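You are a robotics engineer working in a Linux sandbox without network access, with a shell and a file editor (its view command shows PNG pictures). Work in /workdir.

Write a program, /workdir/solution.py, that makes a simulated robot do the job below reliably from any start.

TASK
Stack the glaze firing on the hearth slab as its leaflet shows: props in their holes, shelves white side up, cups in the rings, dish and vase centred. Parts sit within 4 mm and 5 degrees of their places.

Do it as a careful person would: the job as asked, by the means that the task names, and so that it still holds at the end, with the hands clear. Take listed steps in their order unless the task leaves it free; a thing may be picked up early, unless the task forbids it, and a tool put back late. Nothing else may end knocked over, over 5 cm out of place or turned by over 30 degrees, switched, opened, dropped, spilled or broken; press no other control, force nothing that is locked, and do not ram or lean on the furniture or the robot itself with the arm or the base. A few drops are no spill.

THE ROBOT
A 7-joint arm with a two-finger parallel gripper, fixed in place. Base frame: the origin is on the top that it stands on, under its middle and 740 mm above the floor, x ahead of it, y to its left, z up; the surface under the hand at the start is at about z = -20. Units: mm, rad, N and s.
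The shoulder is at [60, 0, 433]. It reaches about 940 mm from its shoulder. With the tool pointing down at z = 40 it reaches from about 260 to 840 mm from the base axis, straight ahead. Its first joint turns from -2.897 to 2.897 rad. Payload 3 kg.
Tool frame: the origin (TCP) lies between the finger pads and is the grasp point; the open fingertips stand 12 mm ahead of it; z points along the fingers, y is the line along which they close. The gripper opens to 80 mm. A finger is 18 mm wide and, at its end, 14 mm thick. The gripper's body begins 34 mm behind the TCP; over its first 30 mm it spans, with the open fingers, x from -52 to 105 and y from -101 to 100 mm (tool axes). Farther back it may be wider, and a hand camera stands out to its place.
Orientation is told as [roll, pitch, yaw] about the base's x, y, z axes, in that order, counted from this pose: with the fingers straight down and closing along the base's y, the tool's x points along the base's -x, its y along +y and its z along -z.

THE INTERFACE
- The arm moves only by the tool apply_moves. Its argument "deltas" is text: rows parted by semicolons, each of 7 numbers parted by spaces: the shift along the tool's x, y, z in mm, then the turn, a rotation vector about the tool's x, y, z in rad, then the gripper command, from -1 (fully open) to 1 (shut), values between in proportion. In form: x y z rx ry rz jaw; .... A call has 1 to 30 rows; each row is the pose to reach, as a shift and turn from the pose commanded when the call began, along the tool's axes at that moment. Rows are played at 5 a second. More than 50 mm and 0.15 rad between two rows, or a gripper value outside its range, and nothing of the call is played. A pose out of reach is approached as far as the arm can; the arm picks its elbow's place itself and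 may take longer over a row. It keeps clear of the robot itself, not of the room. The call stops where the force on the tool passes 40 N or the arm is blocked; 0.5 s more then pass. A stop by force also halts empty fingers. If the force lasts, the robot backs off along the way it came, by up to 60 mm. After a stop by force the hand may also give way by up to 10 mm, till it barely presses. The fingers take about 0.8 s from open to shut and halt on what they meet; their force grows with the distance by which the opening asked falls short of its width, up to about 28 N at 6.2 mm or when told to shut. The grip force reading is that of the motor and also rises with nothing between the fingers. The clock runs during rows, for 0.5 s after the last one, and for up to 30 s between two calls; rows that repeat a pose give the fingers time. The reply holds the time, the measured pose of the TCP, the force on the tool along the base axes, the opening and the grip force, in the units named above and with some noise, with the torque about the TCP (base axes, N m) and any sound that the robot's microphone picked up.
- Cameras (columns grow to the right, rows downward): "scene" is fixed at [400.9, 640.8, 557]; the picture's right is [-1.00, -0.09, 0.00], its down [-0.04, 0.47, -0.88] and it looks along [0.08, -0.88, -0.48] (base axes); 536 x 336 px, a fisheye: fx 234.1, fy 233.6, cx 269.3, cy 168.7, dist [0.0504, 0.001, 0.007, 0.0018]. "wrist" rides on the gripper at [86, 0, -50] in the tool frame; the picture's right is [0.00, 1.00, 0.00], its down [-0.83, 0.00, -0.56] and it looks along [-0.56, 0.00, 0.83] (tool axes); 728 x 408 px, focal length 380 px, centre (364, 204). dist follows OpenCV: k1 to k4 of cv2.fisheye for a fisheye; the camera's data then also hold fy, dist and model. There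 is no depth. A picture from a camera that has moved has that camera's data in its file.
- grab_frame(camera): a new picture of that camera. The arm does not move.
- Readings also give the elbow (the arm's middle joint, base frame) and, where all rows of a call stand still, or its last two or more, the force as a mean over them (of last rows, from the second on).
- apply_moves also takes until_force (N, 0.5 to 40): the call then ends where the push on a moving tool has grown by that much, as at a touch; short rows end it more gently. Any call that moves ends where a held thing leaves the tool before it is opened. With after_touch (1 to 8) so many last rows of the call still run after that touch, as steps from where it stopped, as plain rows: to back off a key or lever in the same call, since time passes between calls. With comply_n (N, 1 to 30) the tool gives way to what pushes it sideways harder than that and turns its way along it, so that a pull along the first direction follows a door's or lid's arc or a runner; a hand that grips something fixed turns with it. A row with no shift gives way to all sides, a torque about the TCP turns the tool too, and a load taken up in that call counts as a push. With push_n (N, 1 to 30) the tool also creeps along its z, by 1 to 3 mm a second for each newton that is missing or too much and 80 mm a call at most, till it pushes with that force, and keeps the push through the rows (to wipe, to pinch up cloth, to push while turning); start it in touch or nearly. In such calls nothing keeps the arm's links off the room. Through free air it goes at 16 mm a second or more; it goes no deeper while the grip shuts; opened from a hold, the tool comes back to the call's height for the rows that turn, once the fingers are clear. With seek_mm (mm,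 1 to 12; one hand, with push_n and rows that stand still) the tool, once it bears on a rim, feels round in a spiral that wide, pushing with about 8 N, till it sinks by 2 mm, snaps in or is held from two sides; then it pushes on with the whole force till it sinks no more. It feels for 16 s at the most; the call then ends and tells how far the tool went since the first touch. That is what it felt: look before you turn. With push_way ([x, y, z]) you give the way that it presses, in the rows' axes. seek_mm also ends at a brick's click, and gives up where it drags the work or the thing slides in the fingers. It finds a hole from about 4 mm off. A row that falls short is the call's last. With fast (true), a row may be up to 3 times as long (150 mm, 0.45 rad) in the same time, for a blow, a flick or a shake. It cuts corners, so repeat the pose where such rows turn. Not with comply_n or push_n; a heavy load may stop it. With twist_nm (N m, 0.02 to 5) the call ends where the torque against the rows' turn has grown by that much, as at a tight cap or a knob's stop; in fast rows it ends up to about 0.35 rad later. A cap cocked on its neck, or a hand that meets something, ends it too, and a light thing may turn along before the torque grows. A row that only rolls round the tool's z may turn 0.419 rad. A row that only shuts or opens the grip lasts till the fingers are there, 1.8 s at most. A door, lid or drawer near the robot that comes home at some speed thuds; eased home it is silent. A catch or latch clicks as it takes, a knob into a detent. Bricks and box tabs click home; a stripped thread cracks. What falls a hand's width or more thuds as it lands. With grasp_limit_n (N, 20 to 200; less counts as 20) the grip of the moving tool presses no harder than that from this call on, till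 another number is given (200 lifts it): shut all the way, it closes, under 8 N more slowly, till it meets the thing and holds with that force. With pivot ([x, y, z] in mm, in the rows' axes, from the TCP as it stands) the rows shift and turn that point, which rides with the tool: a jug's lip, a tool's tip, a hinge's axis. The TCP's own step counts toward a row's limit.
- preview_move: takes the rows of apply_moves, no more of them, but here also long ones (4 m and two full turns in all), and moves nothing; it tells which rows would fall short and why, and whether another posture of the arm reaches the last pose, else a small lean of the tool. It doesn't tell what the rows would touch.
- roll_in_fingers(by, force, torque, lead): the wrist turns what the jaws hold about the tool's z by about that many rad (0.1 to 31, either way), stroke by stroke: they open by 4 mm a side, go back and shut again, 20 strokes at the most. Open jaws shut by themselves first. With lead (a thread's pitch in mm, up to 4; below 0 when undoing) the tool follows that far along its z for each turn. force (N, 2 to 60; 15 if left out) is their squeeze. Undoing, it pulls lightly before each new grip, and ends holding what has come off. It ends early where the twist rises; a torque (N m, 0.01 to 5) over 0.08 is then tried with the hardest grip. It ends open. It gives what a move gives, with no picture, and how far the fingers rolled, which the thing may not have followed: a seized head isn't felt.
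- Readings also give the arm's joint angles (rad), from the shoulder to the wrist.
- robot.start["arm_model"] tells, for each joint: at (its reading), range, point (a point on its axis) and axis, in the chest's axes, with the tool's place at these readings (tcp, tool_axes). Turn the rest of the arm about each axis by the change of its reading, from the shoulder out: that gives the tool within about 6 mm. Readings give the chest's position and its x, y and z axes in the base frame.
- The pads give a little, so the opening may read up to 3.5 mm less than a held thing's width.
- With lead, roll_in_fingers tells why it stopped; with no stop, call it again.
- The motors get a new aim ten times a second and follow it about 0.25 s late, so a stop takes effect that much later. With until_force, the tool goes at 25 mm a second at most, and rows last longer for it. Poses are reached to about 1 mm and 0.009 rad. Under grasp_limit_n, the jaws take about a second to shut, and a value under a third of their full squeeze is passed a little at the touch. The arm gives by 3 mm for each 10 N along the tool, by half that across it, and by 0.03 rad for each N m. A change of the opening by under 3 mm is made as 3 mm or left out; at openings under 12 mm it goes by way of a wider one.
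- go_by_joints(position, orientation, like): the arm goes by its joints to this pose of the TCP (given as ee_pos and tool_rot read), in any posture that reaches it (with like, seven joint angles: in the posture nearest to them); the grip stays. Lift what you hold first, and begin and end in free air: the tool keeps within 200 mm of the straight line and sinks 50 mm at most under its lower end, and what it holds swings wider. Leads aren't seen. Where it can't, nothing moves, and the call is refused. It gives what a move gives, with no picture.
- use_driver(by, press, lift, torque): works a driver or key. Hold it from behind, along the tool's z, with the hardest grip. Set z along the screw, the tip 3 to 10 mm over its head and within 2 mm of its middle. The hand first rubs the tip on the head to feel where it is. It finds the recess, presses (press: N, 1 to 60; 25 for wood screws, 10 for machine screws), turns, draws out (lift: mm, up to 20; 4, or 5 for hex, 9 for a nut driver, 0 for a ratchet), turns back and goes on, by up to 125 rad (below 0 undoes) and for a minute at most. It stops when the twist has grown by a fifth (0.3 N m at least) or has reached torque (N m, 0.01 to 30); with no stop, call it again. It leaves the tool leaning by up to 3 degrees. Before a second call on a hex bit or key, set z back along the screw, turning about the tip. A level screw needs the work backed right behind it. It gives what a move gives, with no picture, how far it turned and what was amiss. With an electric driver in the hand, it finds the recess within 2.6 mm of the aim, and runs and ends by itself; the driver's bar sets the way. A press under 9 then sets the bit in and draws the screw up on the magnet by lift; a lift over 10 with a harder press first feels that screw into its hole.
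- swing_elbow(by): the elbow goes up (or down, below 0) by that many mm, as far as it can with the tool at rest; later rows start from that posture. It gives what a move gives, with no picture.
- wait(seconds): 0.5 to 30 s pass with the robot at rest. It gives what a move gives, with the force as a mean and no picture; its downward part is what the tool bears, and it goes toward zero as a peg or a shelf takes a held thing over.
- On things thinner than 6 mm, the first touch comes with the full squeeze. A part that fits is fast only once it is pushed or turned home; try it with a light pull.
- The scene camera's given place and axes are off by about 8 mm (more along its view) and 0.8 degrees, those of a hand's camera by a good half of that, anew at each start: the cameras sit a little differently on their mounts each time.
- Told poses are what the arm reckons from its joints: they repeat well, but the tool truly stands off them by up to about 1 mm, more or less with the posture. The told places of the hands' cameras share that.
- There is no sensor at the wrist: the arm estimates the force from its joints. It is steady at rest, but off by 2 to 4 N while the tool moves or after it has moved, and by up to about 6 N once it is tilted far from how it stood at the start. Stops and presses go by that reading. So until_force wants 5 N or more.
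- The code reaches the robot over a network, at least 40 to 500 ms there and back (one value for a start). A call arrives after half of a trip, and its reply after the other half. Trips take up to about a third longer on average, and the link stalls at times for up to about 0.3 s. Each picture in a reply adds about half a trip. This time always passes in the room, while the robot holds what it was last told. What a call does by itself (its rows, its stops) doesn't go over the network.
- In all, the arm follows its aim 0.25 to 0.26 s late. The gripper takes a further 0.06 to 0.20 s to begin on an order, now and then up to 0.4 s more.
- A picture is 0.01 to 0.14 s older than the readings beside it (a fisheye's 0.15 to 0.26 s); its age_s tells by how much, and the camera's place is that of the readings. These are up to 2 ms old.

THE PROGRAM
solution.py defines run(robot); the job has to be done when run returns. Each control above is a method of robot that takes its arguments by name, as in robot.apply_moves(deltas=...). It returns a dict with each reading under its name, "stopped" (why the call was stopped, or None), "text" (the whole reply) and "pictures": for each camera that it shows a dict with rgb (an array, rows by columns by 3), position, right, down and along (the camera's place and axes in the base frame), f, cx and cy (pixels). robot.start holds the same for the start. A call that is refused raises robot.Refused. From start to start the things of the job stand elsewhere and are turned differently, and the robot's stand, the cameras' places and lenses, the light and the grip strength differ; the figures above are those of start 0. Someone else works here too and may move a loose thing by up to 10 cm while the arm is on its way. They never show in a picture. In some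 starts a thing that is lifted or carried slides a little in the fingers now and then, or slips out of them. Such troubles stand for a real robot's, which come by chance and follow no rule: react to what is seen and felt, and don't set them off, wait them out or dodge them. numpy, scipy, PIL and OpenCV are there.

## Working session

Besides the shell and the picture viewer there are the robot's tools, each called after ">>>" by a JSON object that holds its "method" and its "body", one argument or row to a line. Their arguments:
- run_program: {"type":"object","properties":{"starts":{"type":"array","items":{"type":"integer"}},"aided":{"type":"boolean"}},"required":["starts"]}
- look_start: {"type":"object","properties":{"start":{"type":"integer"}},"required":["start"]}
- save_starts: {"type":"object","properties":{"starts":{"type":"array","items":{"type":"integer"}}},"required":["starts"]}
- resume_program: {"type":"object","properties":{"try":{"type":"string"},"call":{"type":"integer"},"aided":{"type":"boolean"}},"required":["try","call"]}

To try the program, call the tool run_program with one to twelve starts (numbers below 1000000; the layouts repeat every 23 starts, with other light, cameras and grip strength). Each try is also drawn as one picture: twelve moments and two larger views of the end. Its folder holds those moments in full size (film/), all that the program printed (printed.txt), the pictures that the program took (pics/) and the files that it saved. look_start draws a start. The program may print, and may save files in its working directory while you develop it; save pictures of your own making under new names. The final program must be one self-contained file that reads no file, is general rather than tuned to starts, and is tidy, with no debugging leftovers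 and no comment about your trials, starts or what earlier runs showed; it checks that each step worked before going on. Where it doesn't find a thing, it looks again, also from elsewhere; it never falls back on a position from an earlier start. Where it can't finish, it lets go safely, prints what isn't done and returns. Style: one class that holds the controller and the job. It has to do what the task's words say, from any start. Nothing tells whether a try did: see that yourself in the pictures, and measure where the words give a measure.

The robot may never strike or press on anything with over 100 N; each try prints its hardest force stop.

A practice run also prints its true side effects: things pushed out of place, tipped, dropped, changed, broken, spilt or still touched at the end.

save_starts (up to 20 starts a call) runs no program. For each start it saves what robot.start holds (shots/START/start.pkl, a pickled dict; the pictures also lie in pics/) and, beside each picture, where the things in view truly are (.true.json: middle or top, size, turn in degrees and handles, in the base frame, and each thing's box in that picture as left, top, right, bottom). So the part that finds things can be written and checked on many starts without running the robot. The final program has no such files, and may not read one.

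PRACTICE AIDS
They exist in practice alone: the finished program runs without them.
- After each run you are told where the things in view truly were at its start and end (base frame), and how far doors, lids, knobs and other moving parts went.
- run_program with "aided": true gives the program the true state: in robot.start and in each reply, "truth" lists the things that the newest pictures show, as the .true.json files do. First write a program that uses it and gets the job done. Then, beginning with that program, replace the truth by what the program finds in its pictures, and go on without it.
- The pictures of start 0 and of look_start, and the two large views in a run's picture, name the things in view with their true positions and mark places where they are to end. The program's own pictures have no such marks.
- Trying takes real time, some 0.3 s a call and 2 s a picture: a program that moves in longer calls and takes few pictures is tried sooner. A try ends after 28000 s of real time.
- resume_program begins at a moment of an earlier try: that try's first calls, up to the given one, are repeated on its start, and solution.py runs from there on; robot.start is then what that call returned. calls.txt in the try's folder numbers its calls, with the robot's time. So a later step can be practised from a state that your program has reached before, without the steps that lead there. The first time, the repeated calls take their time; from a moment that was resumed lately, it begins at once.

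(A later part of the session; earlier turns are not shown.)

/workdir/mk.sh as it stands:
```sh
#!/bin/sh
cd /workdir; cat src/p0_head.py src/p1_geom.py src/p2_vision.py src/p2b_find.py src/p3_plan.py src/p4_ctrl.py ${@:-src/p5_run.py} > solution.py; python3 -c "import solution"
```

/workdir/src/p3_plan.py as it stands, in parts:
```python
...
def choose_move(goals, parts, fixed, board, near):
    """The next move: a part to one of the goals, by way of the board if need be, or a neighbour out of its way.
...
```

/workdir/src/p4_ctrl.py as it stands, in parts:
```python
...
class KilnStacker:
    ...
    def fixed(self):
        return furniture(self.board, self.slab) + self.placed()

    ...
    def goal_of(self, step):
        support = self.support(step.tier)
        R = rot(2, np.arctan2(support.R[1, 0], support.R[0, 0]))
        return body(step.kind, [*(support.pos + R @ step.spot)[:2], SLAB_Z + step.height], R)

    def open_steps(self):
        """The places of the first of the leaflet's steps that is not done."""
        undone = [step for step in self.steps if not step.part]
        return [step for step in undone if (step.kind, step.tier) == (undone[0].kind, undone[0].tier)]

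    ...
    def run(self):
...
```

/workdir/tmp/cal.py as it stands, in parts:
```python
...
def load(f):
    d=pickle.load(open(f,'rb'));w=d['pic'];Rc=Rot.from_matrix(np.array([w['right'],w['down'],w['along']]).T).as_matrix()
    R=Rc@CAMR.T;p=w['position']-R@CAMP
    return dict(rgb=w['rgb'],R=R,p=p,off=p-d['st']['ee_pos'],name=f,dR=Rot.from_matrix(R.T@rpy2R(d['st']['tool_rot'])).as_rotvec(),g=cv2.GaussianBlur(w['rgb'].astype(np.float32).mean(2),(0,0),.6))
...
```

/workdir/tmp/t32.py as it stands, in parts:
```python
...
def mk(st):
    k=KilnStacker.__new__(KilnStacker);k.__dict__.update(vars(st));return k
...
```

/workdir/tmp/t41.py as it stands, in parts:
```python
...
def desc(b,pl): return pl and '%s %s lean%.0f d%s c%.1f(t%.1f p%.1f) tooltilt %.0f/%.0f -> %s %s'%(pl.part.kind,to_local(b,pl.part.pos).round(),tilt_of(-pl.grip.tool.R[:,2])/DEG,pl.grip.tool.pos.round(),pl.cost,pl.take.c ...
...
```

```bash
cd /workdir; cat src/p2b_find.py; cat tmp/dev_lib.py tmp/dev_run.py
```

```text
# ---------------------------------------------------------------- finding the parts

# Mixtures for the parts' shades, less the slab's: a weight, then three means and three spreads.
SHADES = {
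    "vase": [(0.8, 0.04, -0.13, -0.3, 0.08, 0.025, 0.25), (0.2, 0.23, -0.08, -0.75, 0.1, 0.05, 0.4)],
    "dish": [(0.5, -0.05, 0.14, -0.8, 0.06, 0.025, 0.3), (0.5, 0.0, 0.08, -0.45, 0.1, 0.035, 0.3)],
    "cup": [(0.35, -0.58, -0.03, -1.2, 0.08, 0.02, 0.3), (0.25, -0.43, -0.04, -0.2, 0.07, 0.015, 0.25),
            (0.4, -0.2, -0.04, -0.5, 0.16, 0.025, 0.35)],
    "prop": [(0.3, -0.08, -0.04, -0.75, 0.06, 0.016, 0.3), (0.7, -0.22, -0.056, -0.33, 0.04, 0.014, 0.25)],
}
FAMILIES = {"vase": ("vase",), "dish": ("dish",), "cup": ("cup",), "prop": PROPS}
SHADE_BINS = np.array([0.035, 0.014, 0.2])


def shades(view):
    """Red over blue, green over both, and lightness, as logarithms, at half a picture's size."""
    rgb = cv2.GaussianBlur(view.rgb.astype(np.float32), (0, 0), 0.8)
    logs = np.log(cv2.resize(rgb, None, fx=0.5, fy=0.5, interpolation=cv2.INTER_AREA) + 2)
    return logs @ np.array([[1, 0, -1], [-0.5, 1, -0.5], [1 / 3, 1 / 3, 1 / 3]], np.float32).T


def expectation(view, mount, things, grow=0.0):
    """The halved camera of a picture, and for each of its pixels the depth and index of the thing there."""
    camera = camera_of(view, mount)
    camera.f, camera.centre = camera.f / 2, (camera.centre - 0.5) / 2
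    rows, columns = np.indices(np.array(view.rgb.shape[:2]) // 2)
    rays = np.dstack([columns - camera.centre[0], rows - camera.centre[1], np.full(rows.shape, camera.f)]) / camera.f
    depth, which = first_hit(camera.pos, (rays @ camera.R.T).astype(np.float32), things + fingers(view), grow)
    return camera, np.minimum(depth, 3000).astype(np.float32), which


def slab_shade(views, mount, slab):
    slab = block(slab, SLAB_CORNERS[2] - UP, SLAB_CORNERS[0], "slab")
    return np.median(np.vstack([shades(view)[expectation(view, mount, [slab])[2] == 0] for view in views]), 0)


def evidence(view, mount, things, reference):
    """For each pixel, how much more it is like a part of each family than like what lies behind (-1 to 1)."""
    camera, depth, which = expectation(view, mount, things, 2.0)
    shade = shades(view) - reference
    cells = tuple(np.clip(shade / SHADE_BINS + [32, 24, 15], 0, [63, 47, 19]).astype(int).transpose(2, 0, 1))
    usual = np.full(which.shape, 0.3)
    for index in np.unique(which):
        region = which == index
        counts = np.zeros((64, 48, 20))
        np.add.at(counts, tuple(cell[region] for cell in cells), 1 / (region.sum() + 300) / SHADE_BINS.prod())
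        about = ndimage.maximum_filter(region, 3)
        usual[about] = np.maximum(usual, ndimage.gaussian_filter(counts, 0.6)[cells])[about]
    maps = {}
    for family, mixture in SHADES.items():
        like = sum(weight * np.exp(-0.5 * norm((shade - rest[:3]) / rest[3:]) ** 2) / np.prod(rest[3:]) / 15.7
                   for weight, *rest in mixture)
        maps[family] = np.clip(np.log(like / usual + 1e-9) / 1.5 + 0.3, -1, 1).astype(np.float32)
    return Record(view=view, camera=camera, depth=depth, maps=maps)


def votes(sight, image, points):
    """An image's values where points show in it; 0 for those that are hidden."""
    local = to_local(sight.camera, points)
    pixels = local[..., :2] / np.maximum(local[..., 2:], 15) * sight.camera.f + sight.camera.centre
    shown = in_frame(sight.camera, pixels, 0) & (local[..., 2] > 15)
    return sample(image, pixels) * (shown & (local[..., 2] < sample(sight.depth, pixels) + 3))


@functools.lru_cache(None)
def facets(kind):
    """Points on a round part's outside, their normals scaled by the area they stand for, and which are coloured."""
    half = HALF[kind] - PEG * (kind in PROPS)
    heights = np.linspace(-half, half, int(half / 5) + 2)
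    radii = radius_at(kind, heights * 0.999)
    profile = np.vstack([(0, -half), np.c_[radii, heights], (radii[-1] * 0.6, half), (0, half)])
    middles, sides = (profile[1:] + profile[:-1]) / 2, np.diff(profile, axis=0)
    out = heading((np.arange(10) + np.arange(len(middles))[:, None] * 0.38) * 36 * DEG)
    points = (middles[:, None, :1] * out + middles[:, None, 1:] * UP).reshape(-1, 3)
    normals = (sides[:, None, 1:] * out - sides[:, None, :1] * UP) * middles[:, None, :1] * np.pi / 5
    return points, normals.reshape(-1, 3), (points[:, 2] > BARE_FOOT - half) | (kind in PROPS)


def backing(kind, pos, axes, sights, solids):
    """For many poses of a part, the evidence within its silhouettes (mm2), less a price for sinking into things."""
    x = unit(np.cross([0.01, 0.02, 1.0], axes))
    R = np.stack([x, np.cross(axes, x), axes], 1)
    points, normals, coloured = facets(kind)
    points, normals, total = points @ R + pos[:, None], normals @ R, 0
    for sight in sights:
        area = np.maximum(normals @ unit(sight.camera.pos - pos)[..., None], 0)[..., 0]
        vote = votes(sight, sight.maps["prop" if kind in PROPS else kind], points)
        total = total + (vote * area) @ np.where(coloured, 1, 0.1)
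    sunk = np.min([distance(solid, points[:, ::3]).min(1) for solid in solids], 0)
    return total - 60 * len(sights) * np.maximum(-1 - sunk, 0)


def search_poses(kind, seed, sights, solids):
    """The best backed poses about a point: one that stands upright, and free ones that differ in their axes."""
    ticks = np.arange(-21, 22, 3.0)
    pos = seed + np.stack(np.broadcast_arrays(ticks, ticks[:, None], 0), -1).reshape(-1, 3)
    pos[:, 2] = ground(pos, solids) + HALF[kind]
    scores = backing(kind, pos, np.tile(UP, (len(pos), 1)), sights, solids)
    standing = body(kind, pos[scores.argmax()], np.eye(3), score=1.15 * scores.max())

    random, around = np.random.default_rng(0), heading(np.arange(12) * 30 * DEG)
    axes = np.vstack([UP, -UP, unit(around[::2] + UP), around[:6 if kind in PROPS else 12]])
    pos = np.tile(seed, (len(axes), 1))
    for spread, draws, kept in ((10, 30, 20), (7, 16, 20), (5, 16, 8), (4, 24, 6), (3, 24, 4), (2, 24, 4), (1.2, 24, 4)):
        noise = random.normal(0, spread, (len(pos), draws, 7)) * np.linspace(0, 1, draws)[:, None] ** 0.5
        pos = (pos[:, None] + 0.7 * noise[..., :3] + noise[..., 6:] * axes[:, None] * HALF[kind] / 25).reshape(-1, 3)
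        axes = unit(axes[:, None] + noise[..., 3:6] * min(1 / 35, 0.15 / spread)).reshape(-1, 3)
        scores = backing(kind, pos, axes, sights, solids)
        leaders = scores.reshape(-1, draws).argmax(1) + np.arange(0, len(pos), draws)
        leaders = leaders[np.argsort(-scores[leaders])]
        alike = axes[leaders] @ axes[leaders].T
        alike = np.abs(alike) if kind in PROPS else alike
        leaders = leaders[~np.tril(alike > (0.95 if spread < 6 else 2), -1).any(1)][:kept]
        pos, axes, scores = pos[leaders], axes[leaders], scores[leaders]
    return [standing] + [body(kind, p, frame_along(axis), score=score) for p, axis, score in zip(pos, axes, scores)]


def ground(points, solids):
    """The height of the highest level top under each point."""
    height = np.full(points.shape[:-1], TABLE_Z)
    for solid in solids:
        if solid.kind in ("block", "shelf") and solid.R[2, 2] > 0.99:
            top = solid.pos[2] + (SHELF_HALF if solid.kind == "shelf" else solid.half[2])
            under = (distance(solid, points * [1, 1, 0] + (top - 1) * UP) < 0) & (top < points[..., 2] + 15)
            height = np.where(under, np.maximum(height, top), height)
    return height


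def upright(part, solids):
    """A part that nearly stands upright on one of the solids, set exactly so; else the part as it is."""
    axis = part.R[:, 2] * (np.sign(part.R[2, 2]) if part.kind in PROPS else 1)
    above = part.pos[2] - ground(part.pos, solids) - HALF[part.kind]
    for sunk in (0, PEG)[:1 + (part.kind in PROPS)]:
        if tilt_of(axis) < 5 * DEG and abs(above + sunk) < (2 if part.kind in PROPS else 4):
            return body(part.kind, part.pos - (above + sunk) * UP, np.eye(3))
    return part


def pin_down(rough, views, mount, others):
    """Fits a round part to its edges from a rough pose, free to shift and to tilt."""
    result = Record(thing=rough)
    for reaches in ((6, 4, 3), (3, 2, 1.5)):
        result = fit(result.thing, views, mount, others, (5, 5, 5, 0.12, 0.12, 0.001), reaches, result.thing)
        if result.share < 0.3:
            break
    return result


def variants(part, kinds):
    """Poses that a middling fit may have been mistaken for: a prop of the other length, and shaken ones."""
    for kind, end in itertools.product(set(kinds) - {part.kind}, (1, -1)):
        yield body(kind, part.pos + end * (HALF[kind] - HALF[part.kind]) * part.R[:, 2], part.R)
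    for shake in np.random.default_rng(0).normal(0, 3, (4, 6)):
        yield body(part.kind, part.pos + shake[:3], turn(shake[3:] / 25) @ part.R)


def best_fit(guesses, views, mount, others, *kinds):
    """The best fit from rough poses and then from its variants; it stops at one that meets nearly all its edges."""
    def improve(result, poses):
        for rough in poses:
            if result.share < 0.8:
                result = max(result, pin_down(rough, views, mount, others), key=lambda entry: entry.share)
        return result

    result = improve(Record(share=-1, count=0), guesses)
    return improve(result, variants(result.thing, kinds)) if result.share > 0.35 else result


def measured(result, solids):
    """The part of a fit, marked as sure where several pictures agree on it well."""
    part = result.thing if result.thing.kind == "shelf" else upright(result.thing, solids)
    return body(part.kind, part.pos, part.R, share=result.share,
                sure=len(result.edges) > 1 and result.count > 120 and result.share > 0.7)


def doubted(part):
    return body(part.kind, part.pos, part.R, sure=False)


def close_to(thing, views):
    return [view for view in views if norm(to_world(view.tool, CAMERA_AT) - thing.pos) < 480]


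def search_places(board, things):
    """A grid of the points at which a loose part may be."""
    xs, ys = np.arange(-470, 520, 7.0), np.arange(-250, 180, 7.0)
    plan = to_world(board, np.stack(np.broadcast_arrays(xs, ys[:, None], 200.0), -1))
    floor = plan * [1, 1, 0] + ground(plan, things)[..., None] * UP
    return (floor[:, :, None] + np.arange(12, 64, 10)[:, None] * UP).reshape(len(ys), -1, 3)


def find_parts(views, mount, scenery, reference, places, wanted):
    """Looks about the given points for so many parts of each kind, and gives those that it finds."""
    sights = [evidence(view, mount, scenery, reference) for view in views]
    found = []
    for family, kinds in FAMILIES.items():
        open_places, failures = np.ones(places.shape[:2], bool), 0
        while failures < 4 and any(sum(part.kind == kind and part.share > 0.75 for part in found) < wanted.get(kind, 0)
                                   for kind in kinds):
            blur = 3 if family == "prop" else 5
            tally = open_places * sum(votes(sight, cv2.GaussianBlur(sight.maps[family], (0, 0), blur), places)
                                      for sight in sights)
            if tally.max() < 0.3:
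                break
            peak = places.reshape(-1, 3)[tally.argmax()]
            weights = np.maximum(tally - 0.6 * tally.max(), 0) * (norm(places - peak) < 32)
            seed = np.tensordot(weights, places) / weights.sum()
            open_places &= norm(places - peak) > 18
            near = [sight for sight in sights if in_frame(sight.camera, project(sight.camera, seed), -20)]
            solids = [thing for thing in scenery + found if distance(thing, seed) < 90]
            guesses = sorted((pose for kind in kinds for pose in search_poses(kind, seed, near, solids)),
                             key=lambda pose: -pose.score)
            guesses = [pose for pose in guesses[:5] if pose.score > max(0.5 * guesses[0].score, 400)]
            result = best_fit(guesses, [sight.view for sight in near], mount, scenery + found, *kinds)
            if result.share < 0.55 or result.count < 60 or any(distance(part, result.thing.pos) < 5 for part in found):
                failures += 1
                continue
            part = measured(result, solids)
            found.append(part)
            for sight in near:
                covered = expectation(sight.view, mount, [part], 2.0)[2] == 0
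                for image in sight.maps.values():
                    image[covered] = np.minimum(image[covered], 0) * 0.3
    found.sort(key=lambda part: -part.share)
    return [part for kind, count in wanted.items() for part in [p for p in found if p.kind == kind][:count]]


def racked_shelves(board):
    return [carried(board, body("shelf", [RACK_X, y, 71.3], rot(0, RACK_TILT) @ rot(2, -90 * DEG))) for y in RACK_YS]


def fit_shelf(guesses, views, mount, others):
    fits = [fit(guess, views, mount, others, (4, 4, 4, 0.03, 0.03, 0.03), reaches, guess)
            for guess in guesses for reaches in ((3, 2, 1.5), (7, 4, 2.5, 1.5))]
    return max(fits, key=lambda result: result.share)


def refind_shelf(shelf, views, mount, others):
    """A shelf's fit about where it was last known, or else some way off within its plane."""
    result = fit_shelf([shelf], views, mount, others)
    for shift in np.vstack([np.zeros(3), *(far * heading(np.arange(6) * 60 * DEG) for far in (15, 35))]):
        if result.share < 0.7:
            guess = shifted(shelf, shelf.R @ shift)
            wide = fit(guess, views, mount, others, (15, 15, 2, 0.02, 0.02, 0.15), (25, 16, 10, 6, 4, 2.5, 1.5), guess)
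            result = max(result, wide, key=lambda entry: entry.share)
    return result


def whiteness(shelf, views, mount, others, reference):
    """How much whiter a shelf's top face looks than the slab, and its other face browner; 0 if neither shows."""
    votes_cast = [0.0]
    for view, side in itertools.product(views, (1, -1)):
        camera = camera_of(view, mount)
        points = to_world(shelf, np.vstack([circle(side * SHELF_HALF * UP, r, 12)[0] for r in (25, 50)]))
        seen = in_sight(view, camera, points, others)
        if side * unit(to_local(shelf, camera.pos))[2] > 0.2 and seen.sum() > 5:
            warmth = np.median(sample(shades(view), project(camera, points[None, seen]) / 2)[..., 0]) - reference[0]
            votes_cast.append(side * (0.08 - warmth))
    return np.mean(votes_cast)


def find_shelves(views, mount, scenery, reference, board, wanted):
    """Looks for shelves in the racks, either way round and anywhere along them."""
    found, racked = [], racked_shelves(board)
    for shelf in racked:
        if len(found) == wanted or any(t.kind == "shelf" and norm(t.pos - shelf.pos) < 40 for t in scenery):
            continue
        others = scenery + [other for other in racked if other is not shelf and wanted > 1]
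        if whiteness(shelf, views, mount, others, reference) < 0:
            shelf = body("shelf", shelf.pos, shelf.R @ rot(0, np.pi))
        turns = [body("shelf", shelf.pos, shelf.R @ rot(2, angle)) for angle in (0, np.pi / 3)]
        for shifts in ([0], [10, -10, 20, -20, 30, -30, 40, -40]):
            result = fit_shelf([shifted(pose, shift * board.R[:, 0]) for pose in turns for shift in shifts],
                               views, mount, others)
            if result.share > 0.65 and result.count > 100:
                found.append(measured(result, []))
                break
    return found


def fit_held(load, view, mount, others):
    """A held part's fit. It lies between the pads, so it can only have slid along them and turned on them."""
    def attempt(x, z, angle, shift_slack, turn_slack):
        held = relative(view.tool, load)
        start = carried(view.tool, body(load.kind, rot(1, angle) @ held.pos + [x, 0, z], rot(1, angle) @ held.R))
        slack = (shift_slack, 0.3, shift_slack, 0.003, turn_slack, 0.003)
        return fit(start, [view], mount, others, slack, (3, 2, 1.2), body("frame", start.pos, view.tool.R))

    result, free = attempt(0, 0, 0, 0.3, 0.003), attempt(0, 0, 0, 3, 0.003)
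    if free.share > max(result.share - 0.03, 0.7) and norm(free.thing.pos - load.pos) > 3:
        result = free
    if result.share < 0.55 and result.count >= 15:
        shifts = [(x, z) for x in (0, 5, -5, 10, -10) for z in (0, 5, -5, 10)]
        fits = [(attempt(x, z, angle, 3, 0.06), abs(angle)) for x, z in shifts for angle in (0, 0.15, -0.15)]
        best = max(fits, key=lambda entry: entry[0].share - 0.5 * entry[1] - 0.005 * norm(entry[0].thing.pos - load.pos))[0]
        if best.share > 0.8 and best.count >= 15:
            result = best
    return result.thing


def fit_held_shelf(shelf, view, mount, others, down):
    """A held shelf's fit to its edge, whose width tells its distance. It slides the way that it hung, and turns."""
    down = unit(down * [1, 0, 1] + 0.2 * UP)
    pinch = carried(view.tool, body("frame", np.zeros(3), rot(1, np.arctan2(down[0], down[2]))))
    fits = [fit(carried(pinch, carried(body("change", slide * UP, rot(1, angle)), relative(pinch, shelf))), [view],
                mount, others, (2, 0.5, 8, 0.01, 0.1, 0.01), (4, 2.5, 1.5, 0.8, 0.4, 0.4), pinch)
            for slide in (0, 6, 12, 18) for angle in (0, 0.15, -0.15)]
    best = max(fits, key=lambda result: result.share - 0.012 * norm(result.thing.pos - shelf.pos))
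    trusted = best.count > 40 and best.share > (0.9 if norm(best.thing.pos - shelf.pos) < 6 else 0.75)
    return best.thing if trusted else shelf


def pose_error(thing, goal):
    """How far a thing is from a pose, and the angle by which it is turned in a way that shows."""
    if thing.kind in ("shelf", "slab"):
        angle = min(norm(turn_of(thing.R @ rot(2, k * 120 * DEG) @ goal.R.T)) for k in range(3))
    else:
        along = thing.R[:, 2] @ goal.R[:, 2]
        angle = np.arccos(np.clip(abs(along) if thing.kind in PROPS else along, -1, 1))
    return norm(thing.pos - goal.pos), angle


def in_place(part, goal):
    """Whether a part lies at a pose, well within the job's limits; a shelf that rides on a peg does not."""
    if part.kind != goal.kind:
        return False
    shift, angle = pose_error(part, goal)
    off = relative(goal, part)
    rides = part.kind == "shelf" and (abs(off.pos[2]) > 1.1 or tilt_of(off.R[:, 2]) > 1.1 * DEG)
    return shift < 3 and angle < 4 * DEG and not rides

import pickle,time,os,traceback
np.set_printoptions(precision=2,suppress=True,linewidth=200)
LOG=open('log.txt','w')
def log(*a):
    print(*a,file=LOG,flush=True)
def tkind(t):
    n=t['name']
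    if n=='kiln shelf': return 'shelf'
    if n=='hearth slab': return 'slab'
    if 'prop' in n: return n.split()[0]
    if 'glazed' in n: return n.split()[-1]
class Spy:
    def __init__(s,r): s.r=r;s.start=r.start;s.Refused=r.Refused;s.last=r.start;s.truth=r.start.get('truth');s.calls=0
    def done(s,name,o,extra=''):
        s.calls+=1;s.last=o
        log('      #%d t%.1f %s'%(s.calls,o['t'],name),np.array(o['ee_pos']),'w%.1f'%o['gripper_width'],'F',np.array(o['ft_force']),o.get('stopped') or '',extra,o.get('sound') or '');return o
    def go_by_joints(s,**k):
        try: o=s.r.go_by_joints(**k);return s.done('joints',o,'dq%.2f'%np.abs(np.array(o['joint angles'])-k['like']).max())
        except s.r.Refused as e: log('      REFUSED',np.array(s.last['joint angles']),np.array(k['like']),str(e)[:150]);raise
    def apply_moves(s,**k): return s.done('moves%d'%(k['deltas'].count(';')+1),s.r.apply_moves(**k))
    def wait(s,**k): return s.done('wait',s.r.wait(**k))
    def grab_frame(s,**k):
        o=s.r.grab_frame(**k);s.calls+=1;s.truth=o.get('truth');return o
def show(x):
    if isinstance(x,Record) and hasattr(x,'pos'): return '%s%s%s'%(x.kind,np.round(x.pos,1),np.round(x.R[:,2],2))
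    if isinstance(x,Record) and hasattr(x,'grip'): return 'move %s -> %s cost %.1f lean %.0f'%(show(x.part),show(x.goal),x.cost,np.degrees(tilt_of(-x.grip.tool.R[:,2])))
    if isinstance(x,Record) and hasattr(x,'share'): return 'fit %s n%d s%.2f'%(show(x.thing),x.count,x.share)
    if isinstance(x,Record) and hasattr(x,'rgb'): return 'v%d'%x.n
    if isinstance(x,Record) and hasattr(x,'q_back'): return 'stand %s q%s open%.0f'%(show(x.tool),x.q,x.opening)
    if isinstance(x,Record): return 'rec'
    if isinstance(x,(list,tuple)) and x and isinstance(x[0],Record): return '['+' '.join(map(show,x))+']'
    if isinstance(x,(list,tuple)) and len(x)>3: return '[..%d]'%len(x)
    return str(x).replace('\n','')[:80]
class Dev(KilnStacker):
    n=0;depth=0;k=0
    def picture(s,told=None):
        v=super().picture(told)
        pickle.dump(dict(rgb=v.rgb,pos=v.tool.pos,R=v.tool.R,width=v.width,truth=s.robot.truth,t=s.robot.last['t'],f=v.f,state=s.state()),open('v%03d.pkl'%s.n,'wb'));v.n=s.n;s.n+=1
        log('      pic v%d'%v.n)
        return v
    def state(s): return {k:v for k,v in s.__dict__.items() if k not in('robot','depth')}
    def err(s,p):
        T=[t for t in s.robot.truth or [] if tkind(t)==p.kind]
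        if not T: return '?'
        t=min(T,key=lambda t:norm(np.array(t['centre'])-p.pos));d=p.pos-t['centre']
        return str(np.round(d,1))+'t%d'%t['tilt'] if norm(d)<40 else '?'
    def advance(s):
        pickle.dump(s.state(),open('state%d.pkl'%s.robot.calls,'wb'));log('STATE',s.robot.calls,'cpu %.0f'%time.process_time())
        if s.robot.calls>800: raise Stuck('dev limit')
        super().advance()
    def take_stock(s,views):
        super().take_stock(views)
        log('   stock slab',show(s.slab),'placed',[(p.kind,s.err(p)) for p in s.placed()],'missing',s.missing())
        for p in s.parts: log('     ',show(p),'s%.2f'%getattr(p,'share',0),getattr(p,'sure',None),s.err(p))
    def check_load(s,view):
        a=s.load;r=super().check_load(view)
        if s.load: log('   load',show(s.load),'change',np.round(pose_error(a,s.load),3),'err',s.err(carried(view.tool,s.load)))
        return r
def traced(name):
    f=getattr(Dev,name)
    def g(s,*a,**k):
        log(' '*s.depth+'>',name,*map(show,a));s.depth+=1
        try: r=f(s,*a,**k)
        except Exception as e: log(' '*s.depth+'!',name,repr(e));raise
        finally: s.depth-=1
        if r is not None: log(' '*s.depth+'<',name,show(r))
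        return r
    setattr(Dev,name,g)
for name in 'touch_down feel_for_hole find_slab calibrate look_round search sighted_shift take stack_shift lower release put confirm let_go inspect_stack rise'.split():
    if hasattr(Dev,name): traced(name)
def traced_fn(name):
    f=globals()[name]
    def g(*a,**k):
        t=time.process_time();r=f(*a,**k);log('    .',name,show(r),'%.1fs'%(time.process_time()-t));return r
    globals()[name]=g
for name in 'choose_move fit_held fit_held_shelf'.split(): traced_fn(name)
_m=Dev.match
def _match(s,thing,*a,**k):
    r=_m(s,thing,*a,**k)
    if r.count: log('    . match',thing.kind,np.round(r.thing.pos-thing.pos,1),'n%d s%.2f'%(r.count,r.share),s.err(r.thing))
    return r
Dev.match=_match


def run(robot):
    k=Dev(Spy(robot))
    try: k.run()
    except Exception:
        log(traceback.format_exc());print(traceback.format_exc()[-600:])
    print('t',k.robot.last['t'],'calls',k.robot.calls,'cpu %.0f'%time.process_time())
```

```bash
cd /workdir; cat tmp/t41.py; echo ------; cat tmp/t23.py; echo -----; cat tmp/t32.py; echo ----; cat tmp/lg.sh; cat tmp/sv.py; grep -n "STATE\|choose_move" runs/018_start33/log.txt | cut -c1-220
```

```text
import sys;sys.path.insert(0,'/workdir/tmp')
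from t32 import *
def desc(b,pl): return pl and '%s %s lean%.0f d%s c%.1f(t%.1f p%.1f) tooltilt %.0f/%.0f -> %s %s'%(pl.part.kind,to_local(b,pl.part.pos).round(),tilt_of(-pl.grip.tool.R[:,2])/DEG,pl.grip.tool.pos.round(),pl.cost,pl.take.cost,pl.put.cost,tilt_of(-pl.take.tool.R[:,2])/DEG,tilt_of(-pl.put.tool.R[:,2])/DEG,to_local(b,pl.goal.pos).round(),pl.goal.R[:,2])
if __name__=='__main__':
  for out in (0,6,12):
    k=mk(Record(**pickle.load(open('runs/017_start42/state193.pkl','rb'))))
    cup=[p for p in k.parts if p.kind=='cup'][0];cup.pos+=out*unit(cup.pos*[1,1,0])
    for i in range(4):
        t=time.time();G=[k.goal_of(s) for s in k.open_steps()];m=choose_move(G,k.parts,k.fixed(),k.board,k.q);print(out,desc(k.board,m),'%.0fs'%(time.time()-t))
        if not m or m.goal is G[0]: break
        k.parts=[p for p in k.parts if p is not m.part]+[m.goal]
  for s,ns in ((33,(67,68,69)),(45,(62,63,64)),(28,(63,64,65))):
    V=[lv('017',s,n) for n in ns];k=mk(V[-1].st);t=time.time();k.take_stock(V);print(s,len(k.placed()),k.missing(),[(p.pos,p.sure) for p in k.parts if p.kind=='shelf'],'%.0fs'%(time.time()-t))
    G=[k.goal_of(s) for s in k.open_steps()];m=choose_move(G,k.parts,k.fixed(),k.board,k.q);print(desc(k.board,m))
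------
from world import *
q0=np.array([0.6,0.4,0,2.0,0,0.7,0.6])
def desc(b,pl): return '%s %s lean%.0f d%s c%.1f(t%.1f p%.1f) tooltilt %.0f/%.0f'%(pl.part.kind,to_local(b,pl.part.pos).round(),tilt_of(-pl.grip.tool.R[:,2])/DEG,pl.grip.tool.pos.round(),pl.cost,pl.take.cost,pl.put.cost,tilt_of(-pl.take.tool.R[:,2])/DEG,tilt_of(-pl.put.tool.R[:,2])/DEG)
for s in map(int,sys.argv[1:]):
    b,sl,P=layout(s);F=[body(*f) for f in pickle.load(open(f'/workdir/tmp/found{s}.pkl','rb'))]
    F+=[p for p in P if not any(norm(p.pos-f.pos)<10 for f in F)];done=[];t=time.time();print('==',s);costs=[];G=goals(sl);q=q0
    for it in range(22):
        if not G: break
        gs=list(itertools.takewhile(lambda g:g.kind==G[0].kind,G));t1=time.time()
        best=choose_move(gs,F,furniture(b,sl)+done,b,q)
        if not best: print('    NO PLAN',gs[0].kind,[to_local(b,p.pos).round() for p in F if p.kind==gs[0].kind]);done+=gs;G=G[len(gs):];continue
        F=[f for f in F if f is not best.part];q=best.put.q
        if any(best.goal is g for g in gs):
            done.append(best.goal);G=[g for g in G if g is not best.goal];costs.append('%.1f'%best.cost)
            if best.cost>5 and best.goal.kind!='shelf': print('   ',desc(b,best))
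            if best.goal.kind=='shelf': costs[-1]+='/%.0f/%.1f/y%.0f'%(tilt_of(best.put.part.R[:,2])/DEG,best.grip.cost,to_local(b,best.part.pos)[1])
        else:
            F.append(best.goal);print('    detour',desc(b,best),'to',to_local(b,best.goal.pos).round(),relative(b,best.goal).R[:,2],'%.0fs'%(time.time()-t1))
    print('    ',*costs,'%.0fs'%(time.time()-t),flush=True)
-----
# replay the recorded inspections through take_stock
import sys,re;sys.path.insert(0,'/workdir/tmp');sys.path.insert(0,'/workdir')
from sv import lv
import time,pickle
exec(open('/workdir/solution.py').read())
np.set_printoptions(precision=2,suppress=True,linewidth=170)
def mk(st):
    k=KilnStacker.__new__(KilnStacker);k.__dict__.update(vars(st));return k
if __name__=='__main__':
  run=sys.argv[1]
  for s in sys.argv[2:]:
    L=open(f'runs/{run}_start{s}/log.txt').read().split('\n');cnt=0;out=[]
    for i,l in enumerate(L):
        if '> inspect_stack' in l and cnt<5:
            m=next(re.search(r'< look_round \[(.*)\]',x) for x in L[i:] if '< look_round' in x);cnt+=1
            V=[lv(run,s,int(a[1:])) for a in m.group(1).split()];k=mk(V[-1].st);n=len(k.placed());t=time.time();k.take_stock(V)
            out.append('v%d %d->%d miss%s unsure%s %.0fs'%(V[0].n,n,len(k.placed()),k.missing(),[p.kind for p in k.parts if not p.sure],time.time()-t))
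        if '> confirm' in l:
            m=next(re.search(r'pic v(\d+)',x) for x in L[i:] if 'pic v' in x);v=lv(run,s,int(m.group(1)));k=mk(v.st);k.picture=lambda:v
            out.append(str(k.confirm([x for x in k.steps if x.part and not x.part.sure][-1]))[0])
    print(s,' '.join(out))
----
#!/bin/sh
# usage: lg.sh run start : compact outline
grep -n -E "choose_move|^ *! |STATE|stock|< (lower|confirm)|REFUSED" runs/$1_start$2/log.txt | sed -e 's/np.float[0-9]*//g' | cut -c1-${3:-200}
"""sv.py run start cols scale n n n... : montage of saved views with the known state drawn"""
import sys;sys.path.insert(0,'/workdir/tmp')
from world import *
def lv(run,s,n):
    d=pickle.load(open(f'/workdir/runs/{run}_start{s}/v{n:03d}.pkl','rb'))
    v=develop(Record(rgb=d['rgb'],tool=body('tool',d['pos'],d['R']),width=d['width'],f=d['f'],centre=np.array([363.5,203.5]),truth=d['truth'],n=n,st=Record(**d['state'])))
    return v
def known(v):
    T=[s.part for s in v.st.steps if s.part]+list(v.st.parts)
    if v.st.load:T.append(carried(v.tool,v.st.load))
    return T
if __name__=='__main__':
    run,s,cols,sc=sys.argv[1],sys.argv[2],int(sys.argv[3]),float(sys.argv[4]);I=[]
    for a in sys.argv[5:]:
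        v=lv(run,s,int(a.rstrip('r')));im=draw(v,v.st.mount,[] if a.endswith('r') else known(v),sc=1)
        cv2.putText(im,a,(5,20),0,.7,(0,255,255),2);I.append(im)
    sheet(I,cols,sc=sc)
90:STATE 56 cpu 21
91:    . choose_move move tall[553.9 378.5  19.3][-0.64  0.63 -0.43] -> tall[563.3 209.1  52. ][0. 0. 1.] cost 1.5 lean 20 4.6s
142:STATE 80 cpu 26
143:    . choose_move move tall[515.6 656.2  -7.3][0.69 0.72 0.  ] -> tall[670.4 237.7  52. ][0. 0. 1.] cost 4.2 lean 70 6.3s
199:STATE 106 cpu 33
200:    . choose_move move tall[626.4 448.7  31. ][0. 0. 1.] -> tall[592.1 316.1  52. ][0. 0. 1.] cost 0.4 lean 0 3.5s
259:STATE 132 cpu 37
260:    . choose_move move cup[787.5  52.8  12.5][0. 0. 1.] -> cup[564.2 266.2  37.5][0. 0. 1.] cost 0.7 lean 0 5.5s
320:STATE 158 cpu 43
321:    . choose_move move cup[742.8  -3.2  12.5][0. 0. 1.] -> cup[620.5 209.9  37.5][0. 0. 1.] cost 0.6 lean 0 4.4s
374:STATE 180 cpu 51
375:    . choose_move move cup[741.3  -3.6  12.5][0. 0. 1.] -> cup[620.5 209.9  37.5][0. 0. 1.] cost 0.5 lean 0 3.7s
434:STATE 204 cpu 55
435:    . choose_move move cup[903.5 100.9  12.5][0. 0. 1.] -> cup[750.  119.9  12.4][0. 0. 1.] cost 4.5 lean 40 8.2s
511:STATE 240 cpu 65
512:    . choose_move move cup[750.4 119.5  12.5][0. 0. 1.] -> cup[641.2 286.8  37.5][0. 0. 1.] cost 0.4 lean 0 2.0s
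558:STATE 255 cpu 70
559:    . choose_move move cup[691.4 149.2  12.5][0. 0. 1.] -> cup[641.2 286.8  37.5][0. 0. 1.] cost 0.4 lean 0 0.8s
618:STATE 277 cpu 74
619:    . choose_move move cup[745.9 129.3  12.3][ 0.76 -0.64  0.04] -> cup[421.2 300.3  14.5][ 0.5  -0.87  0.  ] cost 7.4 lean 80 33.3s
693:STATE 310 cpu 109
694:    . choose_move move cup[421.8 300.4  12.3][ 0.51 -0.86  0.03] -> cup[421.2 300.3  14.5][ 0.5  -0.87  0.  ] cost 7.1 lean 80 38.3s
767:STATE 342 cpu 149
768:    . choose_move move cup[421.4 300.3  12.4][ 0.5  -0.87  0.03] -> cup[421.2 300.3  14.5][ 0.5  -0.87  0.  ] cost 7.1 lean 80 33.1s
841:STATE 374 cpu 184
842:    . choose_move move cup[421.6 300.1  12.3][ 0.51 -0.86  0.03] -> cup[421.2 300.3  14.5][ 0.5  -0.87  0.  ] cost 7.1 lean 80 34.1s
915:STATE 406 cpu 220
916:    . choose_move move cup[420.7 300.7  12.3][ 0.49 -0.87  0.03] -> cup[421.2 300.3  14.5][ 0.5  -0.87  0.  ] cost 7.2 lean 80 36.7s
989:STATE 438 cpu 258
990:    . choose_move move cup[421.4 300.   12.3][ 0.5  -0.86  0.03] -> cup[421.2 300.3  14.5][ 0.5  -0.87  0.  ] cost 7.1 lean 80 35.6s
1063:STATE 470 cpu 296
1064:    . choose_move move cup[421.9 300.6  12.4][ 0.51 -0.86  0.03] -> cup[421.2 300.3  14.5][ 0.5  -0.87  0.  ] cost 7.1 lean 80 33.6s
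1137:STATE 502 cpu 331
1138:    . choose_move move cup[421.1 300.6  12.4][ 0.5  -0.86  0.03] -> cup[421.2 300.3  14.5][ 0.5  -0.87  0.  ] cost 7.1 lean 80 34.9s
1211:STATE 534 cpu 368
1212:    . choose_move move cup[421.6 300.7  12.3][ 0.51 -0.86  0.03] -> cup[421.2 300.3  14.5][ 0.5  -0.87  0.  ] cost 7.1 lean 80 37.2s
1285:STATE 566 cpu 406
1286:    . choose_move move cup[420.6 300.4  12.4][ 0.5  -0.87  0.03] -> cup[421.2 300.3  14.5][ 0.5  -0.87  0.  ] cost 7.1 lean 80 35.6s
1359:STATE 598 cpu 444
1360:    . choose_move move cup[421.5 300.2  12.3][ 0.5  -0.87  0.03] -> cup[421.2 300.3  14.5][ 0.5  -0.87  0.  ] cost 7.1 lean 80 35.2s
1433:STATE 630 cpu 481
1434:    . choose_move move cup[421.6 301.   12.3][ 0.51 -0.86  0.03] -> cup[421.2 300.3  14.5][ 0.5  -0.87  0.  ] cost 7.1 lean 80 35.5s
1507:STATE 662 cpu 518
1508:    . choose_move move cup[421.2 300.5  12.3][ 0.49 -0.87  0.03] -> cup[421.2 300.3  14.5][ 0.5  -0.87  0.  ] cost 7.2 lean 80 32.7s
1581:STATE 694 cpu 552
1582:    . choose_move move cup[421.  300.8  12.3][ 0.51 -0.86  0.03] -> cup[421.2 300.3  14.5][ 0.5  -0.87  0.  ] cost 7.1 lean 80 37.3s
1638:STATE 717 cpu 593
1639:    . choose_move move cup[415.1 309.8  12.5][0. 0. 1.] -> cup[641.2 286.8  37.5][0. 0. 1.] cost 2.2 lean 20 5.4s
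1724:STATE 749 cpu 601
1725:    . choose_move move shelf[312.7 361.9  71.5][0.7  0.7  0.17] -> shelf[608.6 254.3  92. ][0. 0. 1.] cost 6.5 lean 90 0.9s
1811:STATE 788 cpu 606
1812:    . choose_move move shelf[608.  254.   96.3][0. 0. 1.] -> shelf[608.6 254.3  92. ][0. 0. 1.] cost 7.4 lean 90 0.8s
1890:STATE 820 cpu 608
```

```bash
cd /workdir; export OMP_NUM_THREADS=1; cat tmp/ed.py; cat tmp/world.py | head -80; ./mk.sh; cat > tmp/t42.py <<'E'
import sys;sys.path.insert(0,'/workdir/tmp')
from t41 import *
import cProfile,pstats
k=mk(Record(**pickle.load(open('runs/018_start33/state310.pkl','rb'))))
G=[k.goal_of(s) for s in k.open_steps()]
cProfile.run('m=choose_move(G,k.parts,k.fixed(),k.board,k.q)','tmp/prof')
print(desc(k.board,m))
pstats.Stats('tmp/prof').sort_stats('cumtime').print_stats(16)
E
python3 tmp/t42.py | cut -c1-150
```

```text
def sub(p,*pairs):
    s=open('/workdir/'+p).read()
    for a,b in pairs:
        assert s.count(a)==1,(p,a,s.count(a))
        s=s.replace(a,b)
    open('/workdir/'+p,'w').write(s)
def between(p,a,b,new):
    s=open('/workdir/'+p).read();i=s.index(a);j=s.index(b,i)
    open('/workdir/'+p,'w').write(s[:i]+new+s[j:])
import sys,json,time,pickle,glob;sys.path.insert(0,'/workdir/tmp')
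import os
exec(''.join(open('/workdir/src/'+f).read() for f in('p0_head.py','p1_geom.py','p2_vision.py','p2b_find.py','p3_plan.py') if os.path.exists('/workdir/src/'+f)))
np.set_printoptions(precision=2,suppress=True,linewidth=170)
from lay import things
def kind_of(t):
    n=t['name']
    if n=='kiln shelf': return 'shelf'
    if 'prop' in n: return n.split()[0]
    if 'glazed' in n: return n.split()[-1]
def part_of(t,board=None):
    k=kind_of(t);a=np.radians(t['yaw']-90);tl=np.radians(t['tilt'])
    R=frame_along(heading(a)*np.sin(tl)+UP*np.cos(tl))
    if k=='shelf': R=board.R@rot(0,80*DEG)@rot(2,-90*DEG)
    return body(k,t['centre'],R)
def layout(s):
    T=things(s);sh=np.array(sorted([t['centre'] for t in T if t['name']=='kiln shelf'])[0])
    Rb=rot(2,135*DEG);c=sh-Rb@[285,133,0];c[2]=0
    c=Rb@(np.round(Rb.T@c/10)*10)
    board=body('f',c,Rb);slab=body('slab',c+[0,0,17],Rb)
    P=[]
    for t in T:
        if kind_of(t) and kind_of(t)!='shelf':
            p=part_of(t,board)
            if not any(norm(p.pos-o.pos)<3 for o in P):P.append(p)
    P+=[carried(board,body('shelf',[285,y,71.3],rot(0,80*DEG)@rot(2,-90*DEG))) for y in RACK_YS]
    return board,slab,P
def goals(slab):
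    G=[('tall',h+35*UP) for h in HOLES]+[('cup',h+20*UP) for h in RINGS]+[('shelf',75*UP)]+[('short',h+102.5*UP) for h in HOLES]+[('dish',95*UP),('shelf',130*UP),('vase',176*UP)]
    return [carried(slab,body(k,p,np.eye(3))) for k,p in G]
def start_view(s):
    st=pickle.load(open(f'/workdir/shots/{s}/start.pkl','rb'));w=st['pictures']['wrist']
    return develop(Record(rgb=w['rgb'],tool=body('tool',st['ee_pos'],told_tool(w).R),width=80,f=w['f'],centre=np.array([363.5,203.5])))
def load_view(f):
    d=pickle.load(open(f,'rb'))
    return develop(Record(rgb=d['rgb'],tool=body('tool',d['pos'],d['R']),width=d['width'],f=380.4,centre=np.array([363.5,203.5]),truth=d.get('truth'),name=f))
def survey_views(s):
    return [load_view(f) for f in sorted(glob.glob(f'/workdir/runs/01[234]_start{s}/v*.pkl'))][-14:]
def draw(view,mount,things=(),res=None,sc=1):
    im=cv2.resize(view.rgb[...,::-1].copy(),None,fx=sc,fy=sc,interpolation=cv2.INTER_CUBIC);c=camera_of(view,mount)
    dot=lambda p,col:cv2.circle(im,tuple(np.clip((p+.5)*sc*8-4,-1e5,1e5).astype(int).tolist()),8,col,-1,cv2.LINE_AA,3)
    for t in things:
        P=to_world(t,outline(t,c)[0])
        for p in project(c,P[in_sight(view,c,P,[o for o in things if o is not t])]):dot(p,(0,0,255))
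    if res:
        for e in res.edges:
            if e.view is view:
                for p,w in zip(e.pixels,e.weight): dot(p,(0,255,0) if w>.5 else (255,0,0))
    return im
def sheet(I,cols,out='/workdir/tmp/m1.png',sc=1):
    I=[cv2.resize(i,None,fx=sc,fy=sc,interpolation=cv2.INTER_AREA) for i in I]
    while len(I)%cols:I.append(I[0]*0)
    cv2.imwrite(out,np.vstack([np.hstack(I[i:i+cols]) for i in range(0,len(I),cols)]))
DEBUG=False
cup [165. 100.  12.] lean80 d[ 0.  0. 10.] c7.1(t0.3 p0.1) tooltilt 8/10 -> [165. 100.  14.] [ 0.5  -0.87  0.  ]
Tue Dec 29 00:03:21 2026    tmp/prof

         6036936 function calls in 40.361 seconds

   Ordered by: cumulative time
   List reduced from 226 to 16 due to restriction <16>

   ncalls  tottime  percall  cumtime  percall filename:lineno(function)
        1    0.000    0.000   40.361   40.361 {built-in method builtins.exec}
        1    0.000    0.000   40.361   40.361 <string>:1(<module>)
        1    0.000    0.000   40.361   40.361 <string>:1147(choose_move)
     2106    0.139    0.000   40.055    0.019 <string>:1025(best_stand)
    13156    3.322    0.000   37.577    0.003 <string>:300(gap)
     1681    0.179    0.000   33.854    0.020 <string>:993(crowding)
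        1    0.009    0.009   33.181   33.181 <string>:1102(plan_detour)
   268794   10.877    0.000   31.358    0.000 <string>:168(distance)
     1395    0.013    0.000   25.728    0.018 <string>:1051(plan_take)
   614969   14.813    0.000   14.813    0.000 {method 'reduce' of 'numpy.ufunc' objects}
      711    0.006    0.000   14.506    0.020 <string>:1057(plan_put)
   144568    0.076    0.000    9.125    0.000 {method 'max' of 'numpy.ndarray' objects}
        1    0.002    0.002    7.179    7.179 <string>:1071(plan_move)
   152191    0.171    0.000    5.318    0.000 <string>:26(norm)
   268794    5.195    0.000    5.252    0.000 <string>:76(to_local)
```

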